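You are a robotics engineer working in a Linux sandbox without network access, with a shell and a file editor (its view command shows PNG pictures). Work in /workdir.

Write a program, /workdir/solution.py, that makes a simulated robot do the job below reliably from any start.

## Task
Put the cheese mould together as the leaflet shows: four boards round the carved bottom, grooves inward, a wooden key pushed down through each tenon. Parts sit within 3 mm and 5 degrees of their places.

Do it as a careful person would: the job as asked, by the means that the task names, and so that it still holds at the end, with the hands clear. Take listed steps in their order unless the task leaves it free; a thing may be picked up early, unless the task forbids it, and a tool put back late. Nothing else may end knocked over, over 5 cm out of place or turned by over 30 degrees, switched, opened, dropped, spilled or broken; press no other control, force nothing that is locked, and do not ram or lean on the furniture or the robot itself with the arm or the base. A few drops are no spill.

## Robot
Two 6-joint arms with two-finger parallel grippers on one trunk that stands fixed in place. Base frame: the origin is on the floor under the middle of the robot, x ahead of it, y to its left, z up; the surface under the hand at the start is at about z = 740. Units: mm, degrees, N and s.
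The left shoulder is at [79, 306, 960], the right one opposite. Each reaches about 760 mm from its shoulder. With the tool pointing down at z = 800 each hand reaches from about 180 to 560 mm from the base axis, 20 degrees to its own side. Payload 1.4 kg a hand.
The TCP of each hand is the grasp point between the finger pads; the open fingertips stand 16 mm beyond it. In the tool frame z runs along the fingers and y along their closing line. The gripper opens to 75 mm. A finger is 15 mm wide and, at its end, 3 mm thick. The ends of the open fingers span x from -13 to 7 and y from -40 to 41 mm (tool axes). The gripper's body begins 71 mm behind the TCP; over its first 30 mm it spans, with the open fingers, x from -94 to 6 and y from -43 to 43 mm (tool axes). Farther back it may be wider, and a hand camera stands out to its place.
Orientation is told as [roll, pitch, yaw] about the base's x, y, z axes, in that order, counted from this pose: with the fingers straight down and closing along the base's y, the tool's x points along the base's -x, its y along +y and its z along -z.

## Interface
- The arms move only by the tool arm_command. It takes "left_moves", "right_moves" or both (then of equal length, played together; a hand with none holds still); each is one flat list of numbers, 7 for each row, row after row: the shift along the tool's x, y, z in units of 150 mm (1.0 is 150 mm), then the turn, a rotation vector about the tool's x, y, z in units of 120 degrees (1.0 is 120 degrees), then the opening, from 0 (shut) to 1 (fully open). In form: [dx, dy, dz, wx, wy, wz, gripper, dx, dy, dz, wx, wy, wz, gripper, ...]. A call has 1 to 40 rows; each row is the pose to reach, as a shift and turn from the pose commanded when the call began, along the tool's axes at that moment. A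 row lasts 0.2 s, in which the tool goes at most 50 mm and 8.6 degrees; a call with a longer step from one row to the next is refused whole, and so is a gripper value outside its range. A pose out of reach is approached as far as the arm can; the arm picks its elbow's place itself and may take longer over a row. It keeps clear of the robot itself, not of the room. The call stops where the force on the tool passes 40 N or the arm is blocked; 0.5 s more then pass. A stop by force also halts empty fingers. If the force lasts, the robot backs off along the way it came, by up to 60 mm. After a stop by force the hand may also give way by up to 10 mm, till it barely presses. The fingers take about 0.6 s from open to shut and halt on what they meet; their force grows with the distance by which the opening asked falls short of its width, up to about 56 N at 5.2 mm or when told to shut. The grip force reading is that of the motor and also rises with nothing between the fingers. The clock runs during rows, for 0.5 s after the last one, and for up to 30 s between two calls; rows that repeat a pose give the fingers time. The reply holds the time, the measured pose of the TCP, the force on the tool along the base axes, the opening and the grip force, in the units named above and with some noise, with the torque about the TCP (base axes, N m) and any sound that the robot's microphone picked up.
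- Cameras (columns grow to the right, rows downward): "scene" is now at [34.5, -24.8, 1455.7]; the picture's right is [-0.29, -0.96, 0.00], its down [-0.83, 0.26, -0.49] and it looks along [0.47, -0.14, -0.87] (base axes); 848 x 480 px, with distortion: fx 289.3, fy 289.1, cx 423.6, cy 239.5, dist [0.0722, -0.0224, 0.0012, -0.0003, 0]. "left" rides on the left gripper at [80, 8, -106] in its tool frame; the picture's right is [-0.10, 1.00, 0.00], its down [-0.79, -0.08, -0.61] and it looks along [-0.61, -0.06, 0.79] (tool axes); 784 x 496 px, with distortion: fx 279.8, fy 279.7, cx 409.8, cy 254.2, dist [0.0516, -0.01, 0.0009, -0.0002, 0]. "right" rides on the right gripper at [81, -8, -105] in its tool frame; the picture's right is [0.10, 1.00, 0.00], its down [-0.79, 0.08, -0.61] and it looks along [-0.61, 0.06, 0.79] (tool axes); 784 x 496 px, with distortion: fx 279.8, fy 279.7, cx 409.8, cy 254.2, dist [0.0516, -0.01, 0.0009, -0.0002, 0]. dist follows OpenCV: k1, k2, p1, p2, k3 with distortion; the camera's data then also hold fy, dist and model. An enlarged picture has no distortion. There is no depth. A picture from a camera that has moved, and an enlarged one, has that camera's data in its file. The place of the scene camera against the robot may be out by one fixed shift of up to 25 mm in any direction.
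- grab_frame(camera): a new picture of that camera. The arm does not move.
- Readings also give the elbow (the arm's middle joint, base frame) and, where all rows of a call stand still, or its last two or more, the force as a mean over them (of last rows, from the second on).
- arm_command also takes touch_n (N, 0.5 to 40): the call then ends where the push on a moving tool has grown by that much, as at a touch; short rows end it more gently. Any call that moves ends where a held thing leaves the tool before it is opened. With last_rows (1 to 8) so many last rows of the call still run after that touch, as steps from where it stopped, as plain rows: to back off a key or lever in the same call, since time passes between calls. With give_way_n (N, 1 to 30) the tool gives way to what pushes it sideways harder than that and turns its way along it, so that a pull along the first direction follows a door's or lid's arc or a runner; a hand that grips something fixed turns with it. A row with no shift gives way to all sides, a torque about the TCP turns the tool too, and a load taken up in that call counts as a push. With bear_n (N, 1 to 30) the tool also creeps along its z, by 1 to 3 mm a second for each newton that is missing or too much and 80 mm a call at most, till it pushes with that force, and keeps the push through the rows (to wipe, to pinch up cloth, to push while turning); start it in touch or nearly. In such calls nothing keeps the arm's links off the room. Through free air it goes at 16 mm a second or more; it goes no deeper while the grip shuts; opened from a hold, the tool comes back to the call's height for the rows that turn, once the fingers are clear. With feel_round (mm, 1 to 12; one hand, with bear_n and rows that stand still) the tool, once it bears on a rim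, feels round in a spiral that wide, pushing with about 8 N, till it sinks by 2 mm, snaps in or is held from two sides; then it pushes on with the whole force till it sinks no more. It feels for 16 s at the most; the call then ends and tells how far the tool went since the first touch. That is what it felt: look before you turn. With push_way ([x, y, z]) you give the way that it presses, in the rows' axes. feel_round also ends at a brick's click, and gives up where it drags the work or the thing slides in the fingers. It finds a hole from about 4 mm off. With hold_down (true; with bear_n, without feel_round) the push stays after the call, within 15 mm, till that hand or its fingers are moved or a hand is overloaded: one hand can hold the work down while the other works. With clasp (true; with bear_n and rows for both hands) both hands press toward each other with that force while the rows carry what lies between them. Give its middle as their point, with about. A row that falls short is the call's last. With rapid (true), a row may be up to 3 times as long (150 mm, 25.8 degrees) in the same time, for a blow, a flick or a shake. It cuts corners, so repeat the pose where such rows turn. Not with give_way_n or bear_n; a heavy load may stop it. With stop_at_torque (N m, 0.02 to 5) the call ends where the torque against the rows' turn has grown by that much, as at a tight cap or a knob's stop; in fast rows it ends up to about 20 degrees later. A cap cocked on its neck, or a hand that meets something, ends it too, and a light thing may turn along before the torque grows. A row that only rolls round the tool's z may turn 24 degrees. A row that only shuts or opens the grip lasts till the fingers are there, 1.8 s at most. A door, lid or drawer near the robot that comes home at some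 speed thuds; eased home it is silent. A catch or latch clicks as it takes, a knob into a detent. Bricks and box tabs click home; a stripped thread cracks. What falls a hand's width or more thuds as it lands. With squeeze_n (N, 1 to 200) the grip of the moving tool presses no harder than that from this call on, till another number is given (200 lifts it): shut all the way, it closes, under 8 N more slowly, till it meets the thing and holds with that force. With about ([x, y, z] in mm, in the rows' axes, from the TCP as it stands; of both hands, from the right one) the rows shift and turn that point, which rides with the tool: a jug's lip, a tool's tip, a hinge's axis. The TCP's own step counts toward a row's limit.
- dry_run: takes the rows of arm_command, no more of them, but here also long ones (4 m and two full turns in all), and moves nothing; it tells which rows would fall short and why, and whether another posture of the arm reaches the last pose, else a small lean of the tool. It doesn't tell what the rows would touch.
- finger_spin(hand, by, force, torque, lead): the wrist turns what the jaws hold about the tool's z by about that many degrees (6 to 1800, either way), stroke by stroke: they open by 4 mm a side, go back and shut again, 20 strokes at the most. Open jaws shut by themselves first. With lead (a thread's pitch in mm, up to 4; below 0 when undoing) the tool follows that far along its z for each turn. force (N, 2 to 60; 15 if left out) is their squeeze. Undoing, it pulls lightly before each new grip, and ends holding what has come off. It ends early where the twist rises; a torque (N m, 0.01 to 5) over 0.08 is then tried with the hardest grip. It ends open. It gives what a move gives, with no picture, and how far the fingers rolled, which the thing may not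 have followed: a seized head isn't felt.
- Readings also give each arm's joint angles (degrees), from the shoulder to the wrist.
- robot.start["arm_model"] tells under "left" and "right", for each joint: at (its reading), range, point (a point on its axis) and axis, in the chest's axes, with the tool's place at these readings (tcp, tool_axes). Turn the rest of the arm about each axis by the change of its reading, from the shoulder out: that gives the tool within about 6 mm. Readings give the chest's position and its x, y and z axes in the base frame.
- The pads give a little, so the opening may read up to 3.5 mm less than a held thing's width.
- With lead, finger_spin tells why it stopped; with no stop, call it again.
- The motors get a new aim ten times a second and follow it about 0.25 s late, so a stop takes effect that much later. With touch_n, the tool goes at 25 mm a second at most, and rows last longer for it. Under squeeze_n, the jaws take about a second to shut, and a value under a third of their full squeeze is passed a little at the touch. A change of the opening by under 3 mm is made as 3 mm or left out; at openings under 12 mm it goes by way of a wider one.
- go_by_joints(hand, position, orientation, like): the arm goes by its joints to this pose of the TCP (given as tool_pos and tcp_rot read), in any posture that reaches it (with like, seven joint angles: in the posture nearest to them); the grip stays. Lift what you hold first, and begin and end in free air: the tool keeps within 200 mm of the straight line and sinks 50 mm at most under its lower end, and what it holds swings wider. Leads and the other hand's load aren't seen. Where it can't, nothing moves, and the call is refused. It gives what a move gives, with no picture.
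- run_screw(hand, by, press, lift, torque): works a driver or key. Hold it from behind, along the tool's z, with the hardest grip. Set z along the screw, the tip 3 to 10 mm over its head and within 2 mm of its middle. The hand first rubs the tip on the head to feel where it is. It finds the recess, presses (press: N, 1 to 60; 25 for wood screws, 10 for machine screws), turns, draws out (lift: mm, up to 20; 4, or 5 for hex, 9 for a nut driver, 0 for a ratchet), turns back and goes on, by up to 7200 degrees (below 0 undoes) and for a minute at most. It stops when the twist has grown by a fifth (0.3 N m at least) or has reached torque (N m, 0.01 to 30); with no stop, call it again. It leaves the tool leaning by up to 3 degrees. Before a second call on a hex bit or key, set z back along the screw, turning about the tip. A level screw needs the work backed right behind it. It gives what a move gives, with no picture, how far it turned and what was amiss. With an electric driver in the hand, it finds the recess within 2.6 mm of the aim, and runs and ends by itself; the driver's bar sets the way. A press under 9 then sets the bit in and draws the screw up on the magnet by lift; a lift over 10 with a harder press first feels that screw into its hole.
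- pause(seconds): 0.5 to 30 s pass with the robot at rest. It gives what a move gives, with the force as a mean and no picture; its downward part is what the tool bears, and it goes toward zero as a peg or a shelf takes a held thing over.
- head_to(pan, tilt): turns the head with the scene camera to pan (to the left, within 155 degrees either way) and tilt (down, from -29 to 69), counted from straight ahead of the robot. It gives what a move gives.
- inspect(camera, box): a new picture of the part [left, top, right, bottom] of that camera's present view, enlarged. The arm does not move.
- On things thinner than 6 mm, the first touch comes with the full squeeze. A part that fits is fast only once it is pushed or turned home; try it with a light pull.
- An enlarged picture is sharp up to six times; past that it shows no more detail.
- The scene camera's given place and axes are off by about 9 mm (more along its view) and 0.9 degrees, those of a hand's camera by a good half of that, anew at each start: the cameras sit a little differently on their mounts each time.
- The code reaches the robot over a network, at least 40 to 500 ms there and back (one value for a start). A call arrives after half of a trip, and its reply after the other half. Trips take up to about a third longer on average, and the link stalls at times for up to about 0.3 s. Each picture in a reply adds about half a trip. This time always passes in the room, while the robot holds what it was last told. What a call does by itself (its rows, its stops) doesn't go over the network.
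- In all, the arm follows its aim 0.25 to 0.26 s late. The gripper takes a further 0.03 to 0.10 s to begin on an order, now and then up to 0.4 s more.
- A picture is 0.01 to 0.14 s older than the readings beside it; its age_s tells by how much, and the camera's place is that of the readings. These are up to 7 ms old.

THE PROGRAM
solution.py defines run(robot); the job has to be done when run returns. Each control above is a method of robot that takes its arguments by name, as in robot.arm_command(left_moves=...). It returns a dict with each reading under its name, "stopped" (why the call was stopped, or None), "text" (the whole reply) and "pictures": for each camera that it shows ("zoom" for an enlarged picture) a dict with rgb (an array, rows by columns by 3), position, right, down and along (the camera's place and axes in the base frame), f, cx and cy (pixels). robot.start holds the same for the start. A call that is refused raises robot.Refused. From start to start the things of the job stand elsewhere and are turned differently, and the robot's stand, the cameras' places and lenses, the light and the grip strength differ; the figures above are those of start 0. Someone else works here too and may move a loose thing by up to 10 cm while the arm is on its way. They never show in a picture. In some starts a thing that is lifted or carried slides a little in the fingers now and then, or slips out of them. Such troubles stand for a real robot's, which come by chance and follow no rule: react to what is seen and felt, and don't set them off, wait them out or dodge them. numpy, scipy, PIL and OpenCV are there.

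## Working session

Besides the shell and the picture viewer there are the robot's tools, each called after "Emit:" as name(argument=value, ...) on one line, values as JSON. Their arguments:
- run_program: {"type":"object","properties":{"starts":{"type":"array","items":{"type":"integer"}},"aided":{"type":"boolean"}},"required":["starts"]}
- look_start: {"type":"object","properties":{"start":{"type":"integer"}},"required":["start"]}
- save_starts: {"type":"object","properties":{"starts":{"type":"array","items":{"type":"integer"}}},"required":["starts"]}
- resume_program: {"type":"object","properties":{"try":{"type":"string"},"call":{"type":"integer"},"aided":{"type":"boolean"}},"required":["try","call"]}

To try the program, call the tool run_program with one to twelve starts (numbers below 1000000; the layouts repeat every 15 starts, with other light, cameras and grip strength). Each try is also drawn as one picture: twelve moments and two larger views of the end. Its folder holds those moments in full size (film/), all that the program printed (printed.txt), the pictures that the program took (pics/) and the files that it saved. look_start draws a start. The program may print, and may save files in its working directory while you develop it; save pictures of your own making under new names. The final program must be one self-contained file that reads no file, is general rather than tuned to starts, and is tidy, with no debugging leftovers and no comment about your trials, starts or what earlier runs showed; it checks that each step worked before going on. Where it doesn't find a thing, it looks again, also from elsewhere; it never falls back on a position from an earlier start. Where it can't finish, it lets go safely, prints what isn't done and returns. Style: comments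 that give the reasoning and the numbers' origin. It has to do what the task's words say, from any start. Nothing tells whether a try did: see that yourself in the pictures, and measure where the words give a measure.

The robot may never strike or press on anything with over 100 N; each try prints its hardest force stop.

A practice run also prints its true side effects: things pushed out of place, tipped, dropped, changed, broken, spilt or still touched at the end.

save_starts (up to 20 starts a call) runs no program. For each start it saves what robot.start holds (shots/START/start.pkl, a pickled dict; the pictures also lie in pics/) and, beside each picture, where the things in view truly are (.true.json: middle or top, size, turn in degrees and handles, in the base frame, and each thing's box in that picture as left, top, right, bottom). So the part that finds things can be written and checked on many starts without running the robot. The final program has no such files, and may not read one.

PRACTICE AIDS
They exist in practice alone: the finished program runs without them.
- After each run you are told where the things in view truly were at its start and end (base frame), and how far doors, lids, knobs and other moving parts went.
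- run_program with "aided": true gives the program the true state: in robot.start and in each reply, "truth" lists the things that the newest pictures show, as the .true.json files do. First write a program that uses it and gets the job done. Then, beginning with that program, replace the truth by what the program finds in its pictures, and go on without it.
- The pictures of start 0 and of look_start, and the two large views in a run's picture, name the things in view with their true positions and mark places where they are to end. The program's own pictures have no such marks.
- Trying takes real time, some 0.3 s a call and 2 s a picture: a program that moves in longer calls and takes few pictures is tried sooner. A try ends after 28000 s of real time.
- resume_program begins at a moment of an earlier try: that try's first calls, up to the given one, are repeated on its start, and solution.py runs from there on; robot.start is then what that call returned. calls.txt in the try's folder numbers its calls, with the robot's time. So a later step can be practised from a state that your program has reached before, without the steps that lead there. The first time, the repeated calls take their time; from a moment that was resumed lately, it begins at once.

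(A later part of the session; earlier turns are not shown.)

View /tmp/s.png

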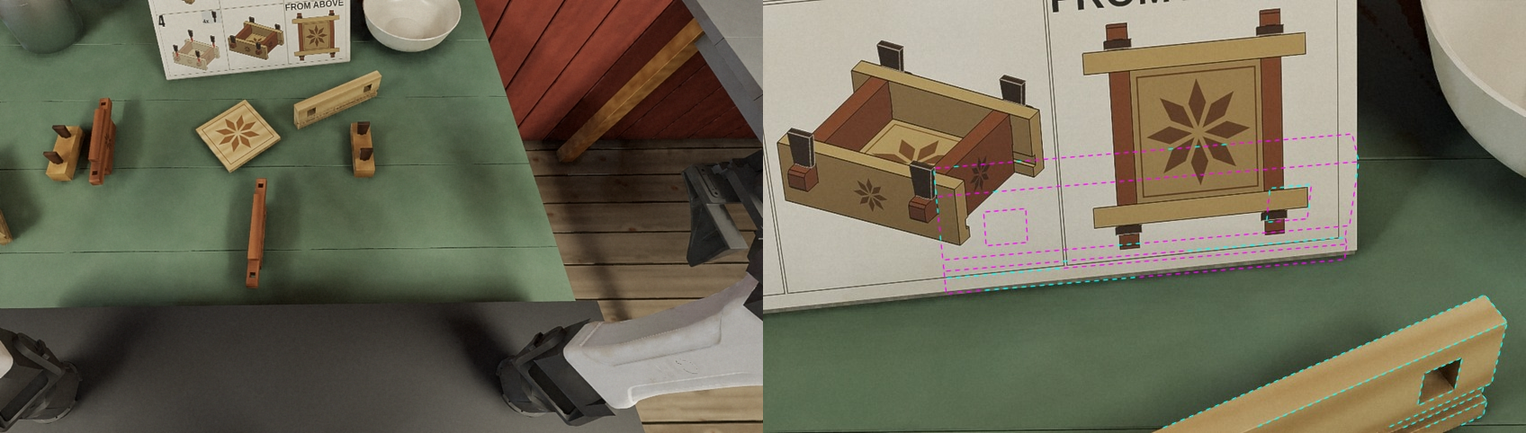

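```bash
cd /workdir; ls; wc -l src/*.py; cat src/00* 2>/dev/null; cat src/10_geometry.py src/20_shapes.py
```

```text
dev
pics
runs
shots
solution.py
src
start0
tools
  140 src/10_geometry.py
  160 src/20_shapes.py
  181 src/30_world.py
  240 src/40_seeing.py
  136 src/50_rig.py
   51 src/55_mould.py
   95 src/60_finding.py
  244 src/70_planning.py
  122 src/80_handling.py
  101 src/85_seating.py
  115 src/90_run.py
 1585 total
import itertools
from dataclasses import dataclass, replace

import cv2
import numpy as np
from scipy.ndimage import gaussian_filter1d
from scipy.spatial import ConvexHull
from scipy.spatial.transform import Rotation

# Lengths are in mm and angles in degrees; twists (shift, rotation vector) are in mm and radians.
TABLE = 740.0
HANDS = ("left", "right")
SIDE = {"left": 1, "right": -1}
OTHER = {"left": "right", "right": "left"}


class Trouble(Exception):
    """A step did not go as planned; the table has to be looked over again."""


# ---------------------------------------------------------------- rigid motions

def shift(x=0.0, y=0.0, z=0.0):
    """A translation. As with turn(), arrays give a stack of 4 x 4 matrices."""
    x, y, z = np.broadcast_arrays(x, y, z)
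    pose = np.tile(np.eye(4), x.shape + (1, 1))
    pose[..., :3, 3] = np.stack([x, y, z], -1)
    return pose


def turn(axis, degrees):
    angle = np.radians(degrees)
    i, j = {"x": (1, 2), "y": (2, 0), "z": (0, 1)}[axis]
    pose = np.tile(np.eye(4), np.shape(angle) + (1, 1))
    pose[..., i, i] = pose[..., j, j] = np.cos(angle)
    pose[..., j, i], pose[..., i, j] = np.sin(angle), -np.sin(angle)
    return pose


def on_table(x, y, yaw):
    return shift(x, y, TABLE) @ turn("z", yaw)


def inv(pose):
    back = np.array(pose)
    back[..., :3, :3] = np.swapaxes(pose[..., :3, :3], -1, -2)
    back[..., :3, 3:] = -back[..., :3, :3] @ pose[..., :3, 3:]
    return back


def carry(pose, points):
    """Points (n x 3) moved by a pose or by each of a stack of poses."""
    return np.asarray(points, float) @ np.swapaxes(pose[..., :3, :3], -1, -2) + pose[..., None, :3, 3]


def from_twist(twist):
    pose = shift(*twist[:3])
    pose[:3, :3] = Rotation.from_rotvec(twist[3:]).as_matrix()
    return pose


def to_twist(pose):
    return np.r_[pose[:3, 3], Rotation.from_matrix(pose[:3, :3]).as_rotvec()]


def adjoint(pose):
    """Maps a twist in the pose's own axes to one about the base origin."""
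    matrix = np.zeros((6, 6))
    matrix[:3, :3] = matrix[3:, 3:] = pose[:3, :3]
    matrix[:3, 3:] = np.cross(pose[:3, 3], pose[:3, :3].T).T
    return matrix


def apart(a, b):
    """Distance and angle between two poses."""
    twist = to_twist(inv(a) @ b)
    return np.linalg.norm(twist[:3]), np.degrees(np.linalg.norm(twist[3:]))


def yaw_of(pose):
    return np.degrees(np.arctan2(pose[..., 1, 0], pose[..., 0, 0]))


def wrap(angle, period=360.0):
    return (angle + period / 2) % period - period / 2


DOWN = turn("y", 180)  # the tool's axes with the fingers straight down, closing along y


# ---------------------------------------------------------------- the arms
# Link sizes and joint ranges as robot.start["arm_model"] gives them. The joints are: swing,
# shoulder, elbow, wrist pitch (these three about parallel axes), wrist lean, roll.

SHOULDER_OUT, UPPER_ARM, FOREARM, WRIST_LINK = 20.0, 264.0, (-60.0, 245.0), 74.0
WRIST_TO_TCP = (44.0, 0.0, 166.3)
ELBOW_STRAIGHT = np.degrees(np.arctan2(-FOREARM[0], FOREARM[1]))
JOINT_LOW = np.array([-148, -88, ELBOW_STRAIGHT, -88, -88, -118])
JOINT_HIGH = np.array([148, 118, 175, 88, 88, 118])
JOINT_AXES = "zyyyxz"
LINKS = [shift(SHOULDER_OUT), shift(z=UPPER_ARM), shift(FOREARM[0], 0, FOREARM[1]),
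         shift(z=WRIST_LINK), shift(), shift(*WRIST_TO_TCP)]


def arm_base(hand):
    return np.array([60.0, 300.0 * SIDE[hand], 960.0])


def forward(hand, angles):
    """The frames of the six joints, then the tool's."""
    pose, frames = shift(*arm_base(hand)), []
    for axis, angle, link in zip(JOINT_AXES, angles, LINKS):
        frames.append(pose @ turn(axis, angle))
        pose = frames[-1] @ link
    return frames + [pose]


def inverse(hand, pose):
    """Joint angles, elbow up, for a pose or a stack of them. Too far gives a straight elbow."""
    wrist = pose[..., :3, 3] - pose[..., :3, :3] @ WRIST_TO_TCP - arm_base(hand)
    swing = np.degrees(np.arctan2(wrist[..., 1], wrist[..., 0]))
    axes = turn("z", -swing) @ pose
    pitch = np.arctan2(axes[..., 0, 2], axes[..., 2, 2]) % (2 * np.pi)
    lean = -np.arcsin(np.clip(axes[..., 1, 2], -1, 1))
    roll = np.arctan2(axes[..., 1, 0], axes[..., 1, 1])
    out = np.hypot(wrist[..., 0], wrist[..., 1]) - SHOULDER_OUT - WRIST_LINK * np.sin(pitch)
    up = wrist[..., 2] - WRIST_LINK * np.cos(pitch)
    fore = np.hypot(*FOREARM)
    bend = np.arccos(np.clip((out ** 2 + up ** 2 - UPPER_ARM ** 2 - fore ** 2) / (2 * UPPER_ARM * fore), -1, 1))
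    shoulder = np.arctan2(out, up) - np.arctan2(fore * np.sin(bend), UPPER_ARM + fore * np.cos(bend))
    elbow = bend + np.radians(ELBOW_STRAIGHT)
    rest = np.degrees(np.stack([shoulder, elbow, pitch - shoulder - elbow, lean, roll], -1))
    return np.concatenate([swing[..., None], rest], -1)


def leeway(hand, pose, errors):
    """Degrees left to the nearest joint limit. The last 20 degrees of the elbow gain only
    8 mm of reach, so they count as spent."""
    angles = inverse(hand, pose) - errors
    return np.minimum(angles - JOINT_LOW - [0, 0, 20, 0, 0, 0], JOINT_HIGH - angles).min(-1)


# ---------------------------------------------------------------- shapes
# The outer sizes are the parts' own; the joints' sizes were measured in enlarged pictures, to
# about 0.2 mm. A board's frame: x along it, groove towards +y, z up from the edge it stands on.
# A key's frame: x across its broad face, z up from its tip.

BOARD_END, BOARD_FACE, BOARD_TOP = 98.0, 9.0, 64.0
SHOULDER = 58.0                      # half the length of a tenon board without its tenons
SEAT = SHOULDER + BOARD_FACE         # from the mould's middle to any board's middle
TENON_Z, MORTISE_Z = (31.1, 50.9), (30.0, 51.9)
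MORTISE_X = (57.25, 76.9)
KEY_HOLE_X, KEY_HOLE_Y = (76.8, 85.4), 4.65
GROOVE_Z, GROOVE_DEPTH = (10.6, 23.0), 4.5
PLATE_EDGE, PLATE_Z = 62.0, (12.3, 22.0)
KEY_NECK, KEY_TOP, KEY_FACE = 28.0, 62.0, 3.5
HOLDER_SIZE, HOLDER_HOLE, KEY_IN_HOLDER = (55.0, 18.0, 29.5), 30.0, 2.0
BOARD_STAR, PLATE_STAR = (2.0, 10.6, 19.4, 3.3), (5.3, 25.8, 46.6, 7.9)
STAR_Z = 31.4

# Colours: the table, the bottom and mortise boards, the tenon boards, holders, keys, the robot, anything.
GREEN, PINE, RED, OCHRE, DARK, GREY, ANY = range(7)


def box(x, y, z):
    return np.array(list(itertools.product(x, y, z)), float)


def both(half):
    return -half, half


def rectangle(u, v):
    return [(u[0], v[0]), (u[1], v[0]), (u[1], v[1]), (u[0], v[1])]


def ring(corners):
    return list(zip(corners, corners[1:] + corners[:1]))


def prism(a, b):
    return ring(a) + ring(b) + list(zip(a, b))


def petals(inner, waist, outer, half_width):
    """The eight lozenges of a carved star."""
    lozenge = [(inner, 0, 0), (waist, half_width, 0), (outer, 0, 0), (waist, -half_width, 0)]
    return carry(turn("z", np.arange(0, 360, 45)), lozenge)[..., :2]


class Shape:
    """Edges to match in pictures, and convex solids that hide things and must not be run into."""

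    def __init__(self, colour, solids, edges=(), marks=()):
        self.colour, self.solids = colour, solids
        self.edges = np.array([*edges, *marks], float).reshape(-1, 2, 3)
        self.is_mark = np.arange(len(self.edges)) >= len(edges)  # carvings and the rims of holes
        self.corners = np.vstack(solids)
        self.boxes = np.array([(np.min(solid, 0), np.max(solid, 0)) for solid in solids], float)
        hulls = [np.unique(ConvexHull(solid).equations.round(5), axis=0) for solid in solids]
        most = max(map(len, hulls))
        self.planes = np.array([hull[np.arange(most) % len(hull)] for hull in hulls])
        self.middle = (self.corners.min(0) + self.corners.max(0)) / 2
        self.radius = np.linalg.norm(self.corners - self.middle, axis=1).max()

    def holds(self, points, margin=0.0):
        return np.any(np.all((points >= self.boxes[:, :1] - margin) & (points <= self.boxes[:, 1:] + margin), 2), 0)

    def cast(self, eye, rays):
        """For rays from the eye, in the shape's axes: how far along each it is hit, and on which face."""
        depth, face = np.full(len(rays), np.inf), np.zeros(len(rays), int)
        offset = self.middle - eye
        miss = offset @ offset - (rays @ offset) ** 2 / np.einsum("ij,ij->i", rays, rays)
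        near = np.flatnonzero(miss < self.radius ** 2)
        for planes in self.planes:
            slope = rays[near] @ planes[:, :3].T + 1e-12
            crossing = -(planes[:, :3] @ eye + planes[:, 3]) / slope
            entries = np.where(slope < 0, crossing, -np.inf)
            entry, leave = entries.max(1), np.where(slope > 0, crossing, np.inf).min(1)
            hit = (entry < leave) & (entry > 0) & (entry < depth[near] - 1e-6)
            depth[near[hit]] = entry[hit]
            # Faces that lie in one plane get one number.
            face[near[hit]] = np.round(planes @ (701, 307, 101, 10))[entries[hit].argmax(1)]
        return depth, face


def grooved(half_length):
    floor = BOARD_FACE - GROOVE_DEPTH
    profile = [(-BOARD_FACE, 0), (BOARD_FACE, 0), (BOARD_FACE, GROOVE_Z[0]), (floor, GROOVE_Z[0]),
               (floor, GROOVE_Z[1]), (BOARD_FACE, GROOVE_Z[1]), (BOARD_FACE, BOARD_TOP), (-BOARD_FACE, BOARD_TOP)]
    edges = prism(*[[(x, y, z) for y, z in profile] for x in both(half_length)])
    marks = [edge for petal in petals(*BOARD_STAR) for edge in ring([(u, -BOARD_FACE, STAR_Z + v) for u, v in petal])]
    solids = [box(both(half_length), both(BOARD_FACE), (0, GROOVE_Z[0])),
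              box(both(half_length), (-BOARD_FACE, floor), GROOVE_Z),
              box(both(half_length), both(BOARD_FACE), (GROOVE_Z[1], BOARD_TOP))]
    return solids, edges, marks


def tenon_board():
    solids, edges, marks = grooved(SHOULDER)
    low, high = TENON_Z
    for end in (1, -1):
        # The tenon is as thick as the board; only the top and underside of its tip are chamfered.
        root, bevel, tip = [[(end * x, y, z) for y, z in rectangle(both(BOARD_FACE), (low + cut, high - cut))]
                            for x, cut in ((SHOULDER, 0), (BOARD_END - 3.2, 0), (BOARD_END, 2.7))]
        edges += [ring(root)[0], ring(root)[2]] + ring(tip) + list(zip(root, bevel)) + list(zip(bevel, tip))
        marks += ring([(end * x, y, high) for x, y in rectangle(KEY_HOLE_X, both(KEY_HOLE_Y))])
        solids.append(np.array(root + bevel + tip))
    return Shape(RED, solids, edges, marks)


def mortise_board():
    solids, edges, marks = grooved(BOARD_END)
    for end, y in itertools.product((1, -1), both(BOARD_FACE)):
        marks += ring([(end * x, y, z) for x, z in rectangle(MORTISE_X, MORTISE_Z)])
    return Shape(PINE, solids, edges, marks)


def carved_bottom():
    square = rectangle(both(PLATE_EDGE), both(PLATE_EDGE))
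    edges = prism(*[[(x, y, z) for x, y in square] for z in PLATE_Z])
    marks = [edge for petal in petals(*PLATE_STAR) for edge in ring([(x, y, PLATE_Z[1]) for x, y in petal])]
    return Shape(PINE, [box(both(PLATE_EDGE), both(PLATE_EDGE), PLATE_Z)], edges, marks)


def wooden_key():
    half = [(2.0, 0), (4.0, 6.0), (4.0, KEY_NECK), (8.7, KEY_NECK), (12.0, KEY_TOP)]
    outline = half + [(-x, z) for x, z in half[::-1]]
    solids = [np.array([(sign * x, y, z) for x, z in piece for sign in (1, -1) for y in both(KEY_FACE)])
              for piece in (half[:3], half[3:])]
    return Shape(DARK, solids, prism(*[[(x, y, z) for x, z in outline] for y in both(KEY_FACE)]))


def key_holder():
    x, y, z = HOLDER_SIZE
    edges = prism(*[[(u, v, w) for u, v in rectangle(both(x), both(y))] for w in (0, z)])
    return Shape(OCHRE, [box(both(x), both(y), (0, z))], edges)


def finger(sign):
    """One finger in tool axes, with its pad at y = 0; its outline was fitted to the hand cameras'
    pictures at several openings."""
    tip, heel, back = (7.2, 0, 14.2), (-4.8, -0.5, 11.6), (-38.5, 1.4, -26.5)
    nail, knee, cheek = (8.0, 2.65, 14.8), (8.0, 7.6, -13.0), (8.1, 20.8, -44.8)
    end = np.array([tip, heel, nail, knee, (-4.8, 2.65, 11.6), (7.2, 0, -13), (-26.5, 0, -13), (-26.5, 7.6, -13)])
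    root = np.vstack([box((-26.5, 8), (0, 7.6), (-13,)), box((-72, 9), (0, 28), (-64,))])
    edges = np.array([(tip, heel), (heel, back), (tip, nail), (nail, knee), (knee, cheek)])
    return Shape(GREY, [end * (1, sign, 1), root * (1, sign, 1)], edges * (1, sign, 1))


SHAPES = {"bottom": carved_bottom(), "tenon": tenon_board(), "mortise": mortise_board(),
          "key": wooden_key(), "holder": key_holder()}
FINGERS = {sign: finger(sign) for sign in (1, -1)}
# The rest of the robot is only roughed out, on the large side: the gripper's body, the wrist, the
# hand camera with its stalk, and the two long links in their joints' frames.
PALM = Shape(ANY, [box((-98, 12), both(52), (-115, -60)), box((-85, -3), both(41), (-280, -115))])
CAMERA_MOUNT = Shape(ANY, [box((62, 106), both(28), (-136, -92)), box((-10, 80), both(20), (-160, -105))])
ARM_LINKS = {1: Shape(ANY, [box(both(42), both(42), (0, 300))]),
             2: Shape(ANY, [box((-105, 10), both(45), (-40, 290))])}
TRUNK = Shape(ANY, [box((-200, 165), both(435), (600, 865))])
```

```bash
cd /workdir; cat src/30_world.py src/40_seeing.py
```

```text
# ---------------------------------------------------------------- what is where
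# The joints leave under a millimetre of play, while the hands are read to some degrees only. So
# the parts' poses and the errors of arms and cameras are all estimated together, in one Kalman
# filter that every picture feeds.

KINDS = ("bottom", "tenon", "tenon", "mortise", "mortise", "holder", "holder", "key", "key", "key", "key")


def spread(mm, degrees):
    """Standard deviations of a twist; either argument is one number or one for each axis."""
    return np.r_[np.broadcast_to(mm, 3), np.radians(np.broadcast_to(degrees, 3))]


def flat_spread(pose, mm, degrees):
    """The spread, in a resting part's own axes, of its sliding on the table."""
    level = abs(pose[2, :3]) < 0.6
    return spread(mm * level, degrees * ~level)


def read_pose(reply, hand):
    pose = shift(*reply[hand + "_tool_pos"])
    pose[:3, :3] = Rotation.from_euler("xyz", reply[hand + "_tcp_rot"], degrees=True).as_matrix()
    return pose @ DOWN


def camera_pose(data):
    pose = shift(*data["position"])
    pose[:3, :3] = Rotation.from_matrix(np.column_stack([data["right"], data["down"], data["along"]])).as_matrix()
    return pose


class Part:
    def __init__(self, kind, slot):
        self.kind, self.shape, self.slot = kind, SHAPES[kind], slot
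        self.anchor = None  # its pose in the base frame, or in that of the hand that holds it; None if lost
        self.hand = None
        self.star = 0.0     # evidence that a board's star, and so its groove, is on the side believed


class World:
    # The arms' errors are those that the robot's description gives (2 to 6 degrees at the hand),
    # shared among the joints' zeros and their sag; what neither explains came to 1 mm and 0.3 degrees.
    PLAY = spread(1.0, 0.3)
    ARM_ERRORS = {"zeros": np.radians([1.5] * 6), "sag": np.radians([0.6] * 3), "play": PLAY,
                  "mount": spread((4, 4, 7), 0.5)}

    def __init__(self, start):
        errors = {"scene": spread(16, 0.9)}
        errors.update({(hand, name): size for hand in HANDS for name, size in self.ARM_ERRORS.items()})
        errors.update({number: np.zeros(6) for number in range(len(KINDS))})
        ends = np.cumsum([len(size) for size in errors.values()])
        self.slots = {name: slice(end - len(size), end) for (name, size), end in zip(errors.items(), ends)}
        self.state = np.zeros(ends[-1])
        self.cov = np.diag(np.concatenate(list(errors.values())) ** 2)
        self.parts = [Part(kind, self.slots[number]) for number, kind in enumerate(KINDS)]
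        self.read = {hand: read_pose(start, hand) for hand in HANDS}
        self.width = {hand: start[hand + "_width"] for hand in HANDS}
        self.mount = {hand: inv(self.read[hand]) @ camera_pose(start["pictures"][hand]) for hand in HANDS}
        self.head = camera_pose(start["pictures"]["scene"])
        self.table_tint = {}

    def known(self, *kinds):
        return [part for part in self.parts if part.anchor is not None and (not kinds or part.kind in kinds)]

    def held(self, hand):
        return next((part for part in self.known() if part.hand == hand), None)

    # Each of the next three gives a pose and its twist per unit of the state.

    def hand(self, hand):
        angles = inverse(hand, self.read[hand])
        levers = self.levers(hand, angles)
        frames = forward(hand, angles + self.joint_errors(hand, levers))
        jacobian = np.zeros((6, len(self.state)))
        joints = np.column_stack([adjoint(frame)[:, 3 + "xyz".index(axis)] for frame, axis in zip(frames, JOINT_AXES)])
        jacobian[:, self.slots[hand, "zeros"]] = joints
        jacobian[:, self.slots[hand, "sag"]] = joints[:, 1:4] * levers
        # At full stretch the model's arm falls a little short of the reading; the rest is kept.
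        rest = inv(forward(hand, angles)[-1]) @ self.read[hand]
        return self.offset(frames[-1] @ rest, jacobian, self.slots[hand, "play"])

    def camera(self, camera):
        if camera == "scene":
            return self.offset(self.head, np.zeros((6, len(self.state))), self.slots["scene"])
        pose, jacobian = self.hand(camera)
        return self.offset(pose @ self.mount[camera], jacobian, self.slots[camera, "mount"])

    def part(self, part):
        pose, jacobian = self.hand(part.hand) if part.hand else (np.eye(4), np.zeros((6, len(self.state))))
        return self.offset(pose @ part.anchor, jacobian, part.slot)

    def offset(self, pose, jacobian, slot):
        pose = pose @ from_twist(self.state[slot])
        jacobian[:, slot] = adjoint(pose)
        return pose, jacobian

    def pose(self, thing):
        """The best estimate for a part or, given its name, a hand."""
        return (self.hand(thing) if thing in HANDS else self.part(thing))[0]

    @staticmethod
    def levers(hand, angles):
        """How far the hand's weight hangs out from the three pitching joints, in units of 300 mm."""
        frames = forward(hand, angles)
        outward = frames[0][:3, 0]
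        return np.array([(frames[-1][:3, 3] - frame[:3, 3]) @ outward for frame in frames[1:4]]) / 300

    def joint_errors(self, hand, levers):
        sag = np.r_[0, self.state[self.slots[hand, "sag"]] * levers, 0, 0]
        return np.degrees(self.state[self.slots[hand, "zeros"]] + sag)

    def to_reading(self, hand, pose):
        """What the hand will read when it truly is at this pose."""
        angles = inverse(hand, pose)
        rest = inv(forward(hand, angles)[-1]) @ pose
        return forward(hand, angles - self.joint_errors(hand, self.levers(hand, angles)))[-1] @ rest

    def note_reading(self, hand, reading):
        """The farther an arm has moved, the less of its play is still known."""
        distance, angle = apart(self.read[hand], reading)
        self.read[hand] = reading
        if distance > 0.4 or angle > 0.25:
            slot, kept = self.slots[hand, "play"], 0.9 * np.exp(-distance / 60 - angle / 15)
            self.state[slot] *= kept
            self.cov[slot] *= kept
            self.cov[:, slot] *= kept
            self.cov[slot, slot] += np.diag(self.PLAY ** 2) * (1 - kept ** 2)

    def loosen(self, part, size):
        self.cov[part.slot, part.slot] += np.diag(size ** 2)

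    def put(self, part, pose, size, hand=None):
        """Takes a part to be at a pose (in the hand's frame if one holds it), forgetting all else."""
        part.anchor, part.hand = pose, hand
        self.cov[part.slot] = self.cov[:, part.slot] = 0
        self.loosen(part, size)

    def put_by(self, part, pose, size, jacobian):
        """Takes a part to be at a pose that is known relative to something else, whose errors it shares."""
        link = np.eye(len(self.state))
        link[part.slot] = adjoint(inv(pose)) @ jacobian * (size > 0)[:, None]
        part.anchor, part.hand = pose, None
        self.cov = link @ self.cov @ link.T
        self.loosen(part, size)

    def turn_round(self, part):
        signs = np.ones(len(self.state))
        signs[part.slot] = -1, -1, 1, -1, -1, 1
        part.anchor, part.star = part.anchor @ turn("z", 180), -part.star
        self.cov *= np.outer(signs, signs)

    def fold(self):
        """Moves the parts' corrections out of the state, so that they stay small."""
        for part in self.known():
            part.anchor = part.anchor @ from_twist(self.state[part.slot])
        self.state[self.parts[0].slot.start:] = 0

    def save(self):
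        return self.state.copy(), self.cov.copy(), [(part.anchor, part.hand, part.star) for part in self.parts]

    def restore(self, saved):
        self.state, self.cov = saved[0].copy(), saved[1].copy()
        for part, fields in zip(self.parts, saved[2]):
            part.anchor, part.hand, part.star = fields

    def fingers(self, hand):
        """The fingers' poses in the tool's frame."""
        return [(FINGERS[sign], shift(y=sign * self.width[hand] / 2)) for sign in (1, -1)]

    def bodies(self, camera):
        """All that a camera may see, as shapes with their poses: the parts first, then the robot."""
        bodies = [(part.shape, self.pose(part)) for part in self.known()]
        for hand in sorted(HANDS, key=lambda name: name != camera):
            tool = self.pose(hand)
            bodies += [(shape, tool @ pose) for shape, pose in self.fingers(hand)] + [(PALM, tool)]
            if hand != camera:
                frames = forward(hand, inverse(hand, tool))
                bodies += [(CAMERA_MOUNT, tool)] + [(shape, frames[joint]) for joint, shape in ARM_LINKS.items()]
        return bodies + [(TRUNK, np.eye(4))]


# ---------------------------------------------------------------- matching edges
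# A tint is (log R/G, log G/B, log brightness), taken relative to the table's in the same picture,
# which cancels the light and the camera's cast. Means and spreads are from the parts' pictures.

TINT = np.array([(0, 0, -0.2), (0.35, 0.17, 0.2), (0.61, 0.2, -0.3), (0.45, 0.32, 0), (0.45, 0.04, -0.8),
                 (0.11, -0.2, -0.5), (0.3, 0, 0)])
TINT_SPREAD = np.array([(0.05, 0.07, 0.8), (0.1, 0.13, 0.6), (0.11, 0.13, 0.6), (0.09, 0.12, 0.6), (0.1, 0.13, 0.45),
                        (0.06, 0.1, 0.5), (2, 2, 3)])
BACK = 720.0        # behind this x stand the leaflet, the can and the bowl
FITS = 0.6          # a part that is where it is believed shows 0.8 of its outline or more, others under 0.5
EDGE_ERROR = 0.2    # how far a whole edge of a shape may be from the real one


def tint(rgb):
    red, green, blue = np.moveaxis(np.log(rgb + 6.0), -1, 0)  # the offset keeps grain from colouring the dark
    return np.stack([red - green, green - blue, (red + green + blue) / 3], -1)


def unlikeness(tints, colours):
    """Squared distance in spreads. Shade reddens every colour, and deep shade leaves little of any."""
    light = tints[..., 2:]
    slack = TINT_SPREAD[colours] + 0.4 * np.maximum(-light - 0.6, 0)
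    return np.sum(((tints + light * (0.12, 0.12, 0) - TINT[colours]) / slack) ** 2, -1)


class Picture:
    """An enlarged picture, which is free of distortion."""

    def __init__(self, camera, data):
        self.camera, self.given = camera, camera_pose(data)
        self.rgb = np.asarray(data["rgb"], np.float32)
        self.size = np.array(self.rgb.shape[1::-1])
        self.focal, self.centre = data["f"], np.array([data["cx"], data["cy"]])

    def project(self, eye, points):
        local = (points - eye[:3, 3]) @ eye[:3, :3]
        return local[..., :2] / np.maximum(local[..., 2:], 1e-3) * self.focal + self.centre, local[..., 2]

    def rays(self, eye, pixels):
        return np.c_[(pixels - self.centre) / self.focal, np.ones(len(pixels))] @ eye[:3, :3].T

    def inside(self, pixels, margin=0):
        return np.all((pixels >= margin) & (pixels <= self.size - 1 - margin), -1)

    def sample(self, pixels, image=None):
        return cv2.remap(self.rgb if image is None else image, pixels.astype(np.float32), None, cv2.INTER_LINEAR,
                         borderMode=cv2.BORDER_REPLICATE)


def trace(bodies, eye, rays):
    """What each ray meets first: depth, the body's number (-1 for none), face and colour."""
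    depth = np.where(rays[:, 2] < -0.05, (TABLE - 0.5 - eye[2, 3]) / np.minimum(rays[:, 2], -0.05), 1e4)
    ground = eye[:3, 3] + rays * depth[:, None]
    colour = np.where((ground[:, 0] > 120) & (ground[:, 0] < BACK) & (abs(ground[:, 1]) < 700), GREEN, ANY)
    body, face = np.full(len(rays), -1), np.zeros(len(rays), int)
    for number, (shape, pose) in enumerate(bodies):
        hits, faces = shape.cast((eye[:3, 3] - pose[:3, 3]) @ pose[:3, :3], rays @ pose[:3, :3])
        nearer = hits < depth
        depth[nearer], body[nearer], face[nearer], colour[nearer] = hits[nearer], number, faces[nearer], shape.colour
    return depth, body, face, colour


def table_tint(world, picture):
    """The table's tint where the picture should show it; else as this camera last saw it."""
    eye = world.camera(picture.camera)[0]
    grid = np.stack(np.meshgrid(*[np.linspace(5, size - 5, 24) for size in picture.size]), -1).reshape(-1, 2)
    tints = tint(picture.sample(grid[None])[0])
    bare = trace(world.bodies(picture.camera), eye, picture.rays(eye, grid))[3] == GREEN
    bare &= tints[:, 0] < np.percentile(tints[:, 0], 5) + 0.15  # nothing else is as green
    if bare.sum() > 40 or picture.camera not in world.table_tint:
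        world.table_tint[picture.camera] = np.median(tints[bare if bare.any() else slice(None)], 0)
    return world.table_tint[picture.camera]


class Outline:
    """Points on the edges that the picture should show if all were as believed."""

    def __init__(self, world, picture, parts, fingers):
        bodies, known = world.bodies(picture.camera), world.known()
        eye, eye_jacobian = world.camera(picture.camera)
        self.jacobians = {known.index(part): world.part(part)[1] - eye_jacobian for part in parts}
        if fingers:
            self.jacobians.update({len(known) + n: world.hand(picture.camera)[1] - eye_jacobian for n in (0, 1)})
        ends = np.vstack([carry(bodies[n][1], bodies[n][0].edges.reshape(-1, 3)) for n in self.jacobians]).reshape(-1, 2, 3)
        owner = np.concatenate([np.full(len(bodies[n][0].edges), n) for n in self.jacobians])
        is_mark = np.concatenate([bodies[n][0].is_mark for n in self.jacobians])

        tips, depths = picture.project(eye, ends)
        length = np.linalg.norm(tips[:, 1] - tips[:, 0], axis=1)
        count = np.where((length > 5) & (depths.min(1) > 15), np.clip(np.round(length / 10), 1, 60), 0).astype(int)
        edge = np.repeat(np.arange(len(ends)), count)
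        share = (np.arange(len(edge)) - (np.cumsum(count) - count)[edge] + 0.5) / count[edge]
        points = ends[edge, 0] + share[:, None] * (ends[edge, 1] - ends[edge, 0])
        pixels, depth = picture.project(eye, points)
        keep = picture.inside(pixels, 6)
        keep[keep] = trace(bodies, eye, picture.rays(eye, pixels[keep]))[0] > depth[keep] - 0.4
        edge, points, pixels, depth = edge[keep], points[keep], pixels[keep], depth[keep]
        tangent = (tips[edge, 1] - tips[edge, 0]) / length[edge, None]
        normal = tangent[:, ::-1] * (1, -1)

        # An edge is usable where it parts two faces. One that another edge blurs into counts for
        # less, and only if it parts two colours.
        beside = pixels + np.array([-3, -0.7, 0.7, 3])[:, None, None] * normal
        _, body, face, colour = [a.reshape(4, -1) for a in trace(bodies, eye, picture.rays(eye, beside.reshape(-1, 2)))]
        label, own = body * 100000 + face, body[1:3] == owner[edge]
        crisp = (label[0] == label[1]) & (label[2] == label[3])
        keep = crisp | (colour[0] == colour[1]) & (colour[1] != colour[2]) & (colour[2] == colour[3])
        keep &= np.where(is_mark[edge], own.all(0), own.any(0) & (label[1] != label[2]))

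        edge = edge[keep]
        self.owner, self.is_mark, self.colours = owner[edge], is_mark[edge], colour[1:3, keep].T
        self.points, self.pixels, self.normal, self.tangent = points[keep], pixels[keep], normal[keep], tangent[keep]
        self.plain = (self.colours[:, 0] != self.colours[:, 1]) & (self.colours != ANY).all(1)
        self.scale = picture.focal / depth[keep]  # pixels to the mm
        self.error = np.hypot(EDGE_ERROR * self.scale, np.where(crisp[keep], 0, 1.0))
        self.sharers = np.bincount(edge, minlength=1)[edge]
        sideways = np.sum(self.normal * (self.pixels - picture.centre), 1) / picture.focal
        self.pull = np.c_[self.normal, -sideways] @ eye[:3, :3].T * self.scale[:, None]
        per_twist = np.c_[self.pull, np.cross(self.points, self.pull)]
        self.found = np.zeros(len(edge), bool)
        self.rows = np.zeros((len(edge), len(world.state)))  # pixels along the normal per unit of the state
        for number, jacobian in self.jacobians.items():
            self.rows[self.owner == number] = per_twist[self.owner == number] @ jacobian

    def doubt(self, cov):
        return np.sqrt(np.maximum(np.sum(self.rows @ cov * self.rows, 1), 0))

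    def search(self, picture, table, reach):
        """The likeliest few edges across each point: their offsets in pixels, and how well they suit."""
        steps = np.arange(-int(reach.max()) - 5, int(reach.max()) + 6)
        across = self.pixels[:, None] + steps[:, None] * self.normal[:, None]
        profile = np.mean([picture.sample(across + along * self.tangent[:, None]) for along in (-2, -1, 0, 1, 2)], 0)
        slope = np.linalg.norm(gaussian_filter1d(profile, 1.0, axis=1, order=1), axis=2)
        before, here, after = slope[:, 3:-5], slope[:, 4:-4], slope[:, 5:-3]
        peak = (here > before) & (here >= after) & picture.inside(across[:, 4:-4], 2) & (abs(steps[4:-4]) <= reach[:, None])
        point, step = np.nonzero(peak & (here > 1.5))
        before, here, after = before[point, step], here[point, step], after[point, step]
        offset = steps[step + 4] + 0.5 * (after - before) / (2 * here - before - after)
        sides = np.stack([profile[point, step + 1] + profile[point, step + 2],
                          profile[point, step + 6] + profile[point, step + 7]], 1) / 2
        misfit = unlikeness(tint(sides) - table, self.colours[point]).sum(1) / np.where(self.is_mark[point], 4, 1)
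        contrast = here / (sides.mean((1, 2)) + 30)
        suits = contrast ** 2 / (contrast ** 2 + 0.04 ** 2) / (1 + (misfit / 10) ** 3)
        offsets, merits = np.zeros((2, *peak.shape))
        offsets[point, step], merits[point, step] = offset, suits
        best = np.argsort(-merits, 1)[:, :5]
        self.offsets, self.merits = np.take_along_axis(offsets, best, 1), np.take_along_axis(merits, best, 1)

    def match(self, moved, doubt):
        """Shares each point among its edges by nearness: mean offset, its variance, and the chance of a match."""
        weights = self.merits * np.exp(-0.5 * ((self.offsets - moved[:, None]) / doubt[:, None]) ** 2)
        total = weights.sum(1) + 1e-12
        mean = np.sum(weights * self.offsets, 1) / total
        return mean, np.sum(weights * (self.offsets - mean[:, None]) ** 2, 1) / total, total / (total + 0.15)


def absorb(world, picture, parts=None, within=40.0, fingers=False):
    """Corrects the world by one picture. The search starts as wide as the doubt is (at most
    `within` pixels) and narrows round by round. Returns the outline as finally matched."""
    parts = world.known() if parts is None else parts
    table, prior, cov = table_tint(world, picture), world.state.copy(), world.cov
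    blur = within
    for _ in range(14):
        outline = Outline(world, picture, parts, fingers)
        if not len(outline.rows):
            world.state = prior
            return outline
        floor = np.hypot(0.7, 1.5 * outline.error)
        doubt = np.minimum(outline.doubt(cov), within)
        blur = min(blur, np.percentile(doubt, 95))
        outline.search(picture, table, np.minimum(3 * np.hypot(doubt, floor) + blur + 2, 100))
        start = world.state.copy()
        for _ in range(3):
            moved = outline.rows @ (world.state - start)
            width = np.hypot(doubt, floor)
            offset, variance, chance = outline.match(moved, width)
            chance *= np.where(outline.plain, 1, 1 / (1 + (doubt / 3) ** 2))  # creases and carvings look alike
            # The points of one edge share its error, and while the search is wide, its mismatch too.
            shared = outline.error ** 2 + blur ** 2 + variance
            weighted = outline.rows.T * (chance / (0.5 ** 2 + shared * (1 + outline.sharers / 2)))
            information = weighted @ outline.rows
            cov = np.linalg.solve(np.eye(len(prior)) + world.cov @ information, world.cov)
            world.state = prior + cov @ (weighted @ offset + information @ (start - prior))
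            doubt = np.minimum(np.hypot(outline.doubt(cov), np.minimum(blur, outline.doubt(world.cov))), within)
            miss = (offset - outline.rows @ (world.state - start)) ** 2
            blur = np.clip(1.5 * np.sqrt(chance @ miss / (chance.sum() + 1e-9)), 0.8 * blur, 0.93 * blur)
        moved = outline.rows @ (world.state - start)
        if blur < 1.0 and np.percentile(abs(moved), 95) < 1.0:
            break
    outline.found = np.max(outline.merits * (abs(outline.offsets - moved[:, None]) < 1.5 * floor[:, None]), 1) > 0.2
    world.cov = (cov + cov.T) / 2
    world.fold()
    return outline


def agreement(world, outline, part):
    """The share of a part's plain outline that was found, or None if too little was in view. It is
    taken along the part and across it, as a board that has slid along itself still fits its long edges."""
    own = (outline.owner == world.known().index(part)) & (outline.plain | outline.is_mark & (part.kind == "bottom"))
    if own.sum() < 10:
        return None
    telling = (outline.pull[own] / outline.scale[own, None] @ world.pose(part)[:3, :2]) ** 2
    return float(np.min((outline.found[own] @ telling + 0.35) / (telling.sum(0) + 0.5)))


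def weigh_star(world, picture, part):
    """A board's outer face bears a star and its grooved face does not. Adds what the picture shows
    of this to the evidence, and turns the believed board round if that is against it."""
    eye, pose = world.camera(picture.camera)[0], world.pose(part)
    seen_from = carry(inv(pose), [eye[:3, 3]])[0] - (0, 0, STAR_Z)
    distance, side = np.linalg.norm(seen_from), np.sign(seen_from[1])
    slant = (abs(seen_from[1]) - BOARD_FACE) / distance
    if slant < 0.22 or slant * picture.focal / distance < 0.35:  # a petal must be over 2 pixels wide
        return
    # The upper five petals lie clear of the groove; each is compared with the bare wood beside it.
    angles = np.radians(np.arange(0, 181, 45)[:, None] + (0, -22.5, 22.5)).ravel()
    radii = np.tile((BOARD_STAR[1], 17, 17), 5)
    points = carry(pose, np.c_[radii * np.cos(angles), np.full(15, side * BOARD_FACE), STAR_Z + radii * np.sin(angles)])
    pixels, depth = picture.project(eye, points)
    clear = picture.inside(pixels) & (trace(world.bodies(picture.camera), eye, picture.rays(eye, pixels))[0] > depth - 1)
    clear = clear.reshape(5, 3).all(1)
    if clear.sum() < 3:
        return
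    green = np.log(picture.sample(pixels.reshape(5, 3, 2))[clear, :, 1] + 6)
    darker = np.median(green[:, 1:].mean(1) - green[:, 0])
    part.star -= side * np.clip((darker - 0.26) / 0.1, -1, 1)
    if part.star < 0:
        world.turn_round(part)


def world_from(world, picture, parts=None, within=40.0):
    """Takes in a picture, and tells for each part how well it agrees."""
    outline = absorb(world, picture, parts, within)
    shares = {part: agreement(world, outline, part) for part in world.known()}
    for board in world.known("tenon", "mortise"):
        if (shares[board] or 0) > FITS and board.star < 3:
            weigh_star(world, picture, board)
    return shares
```

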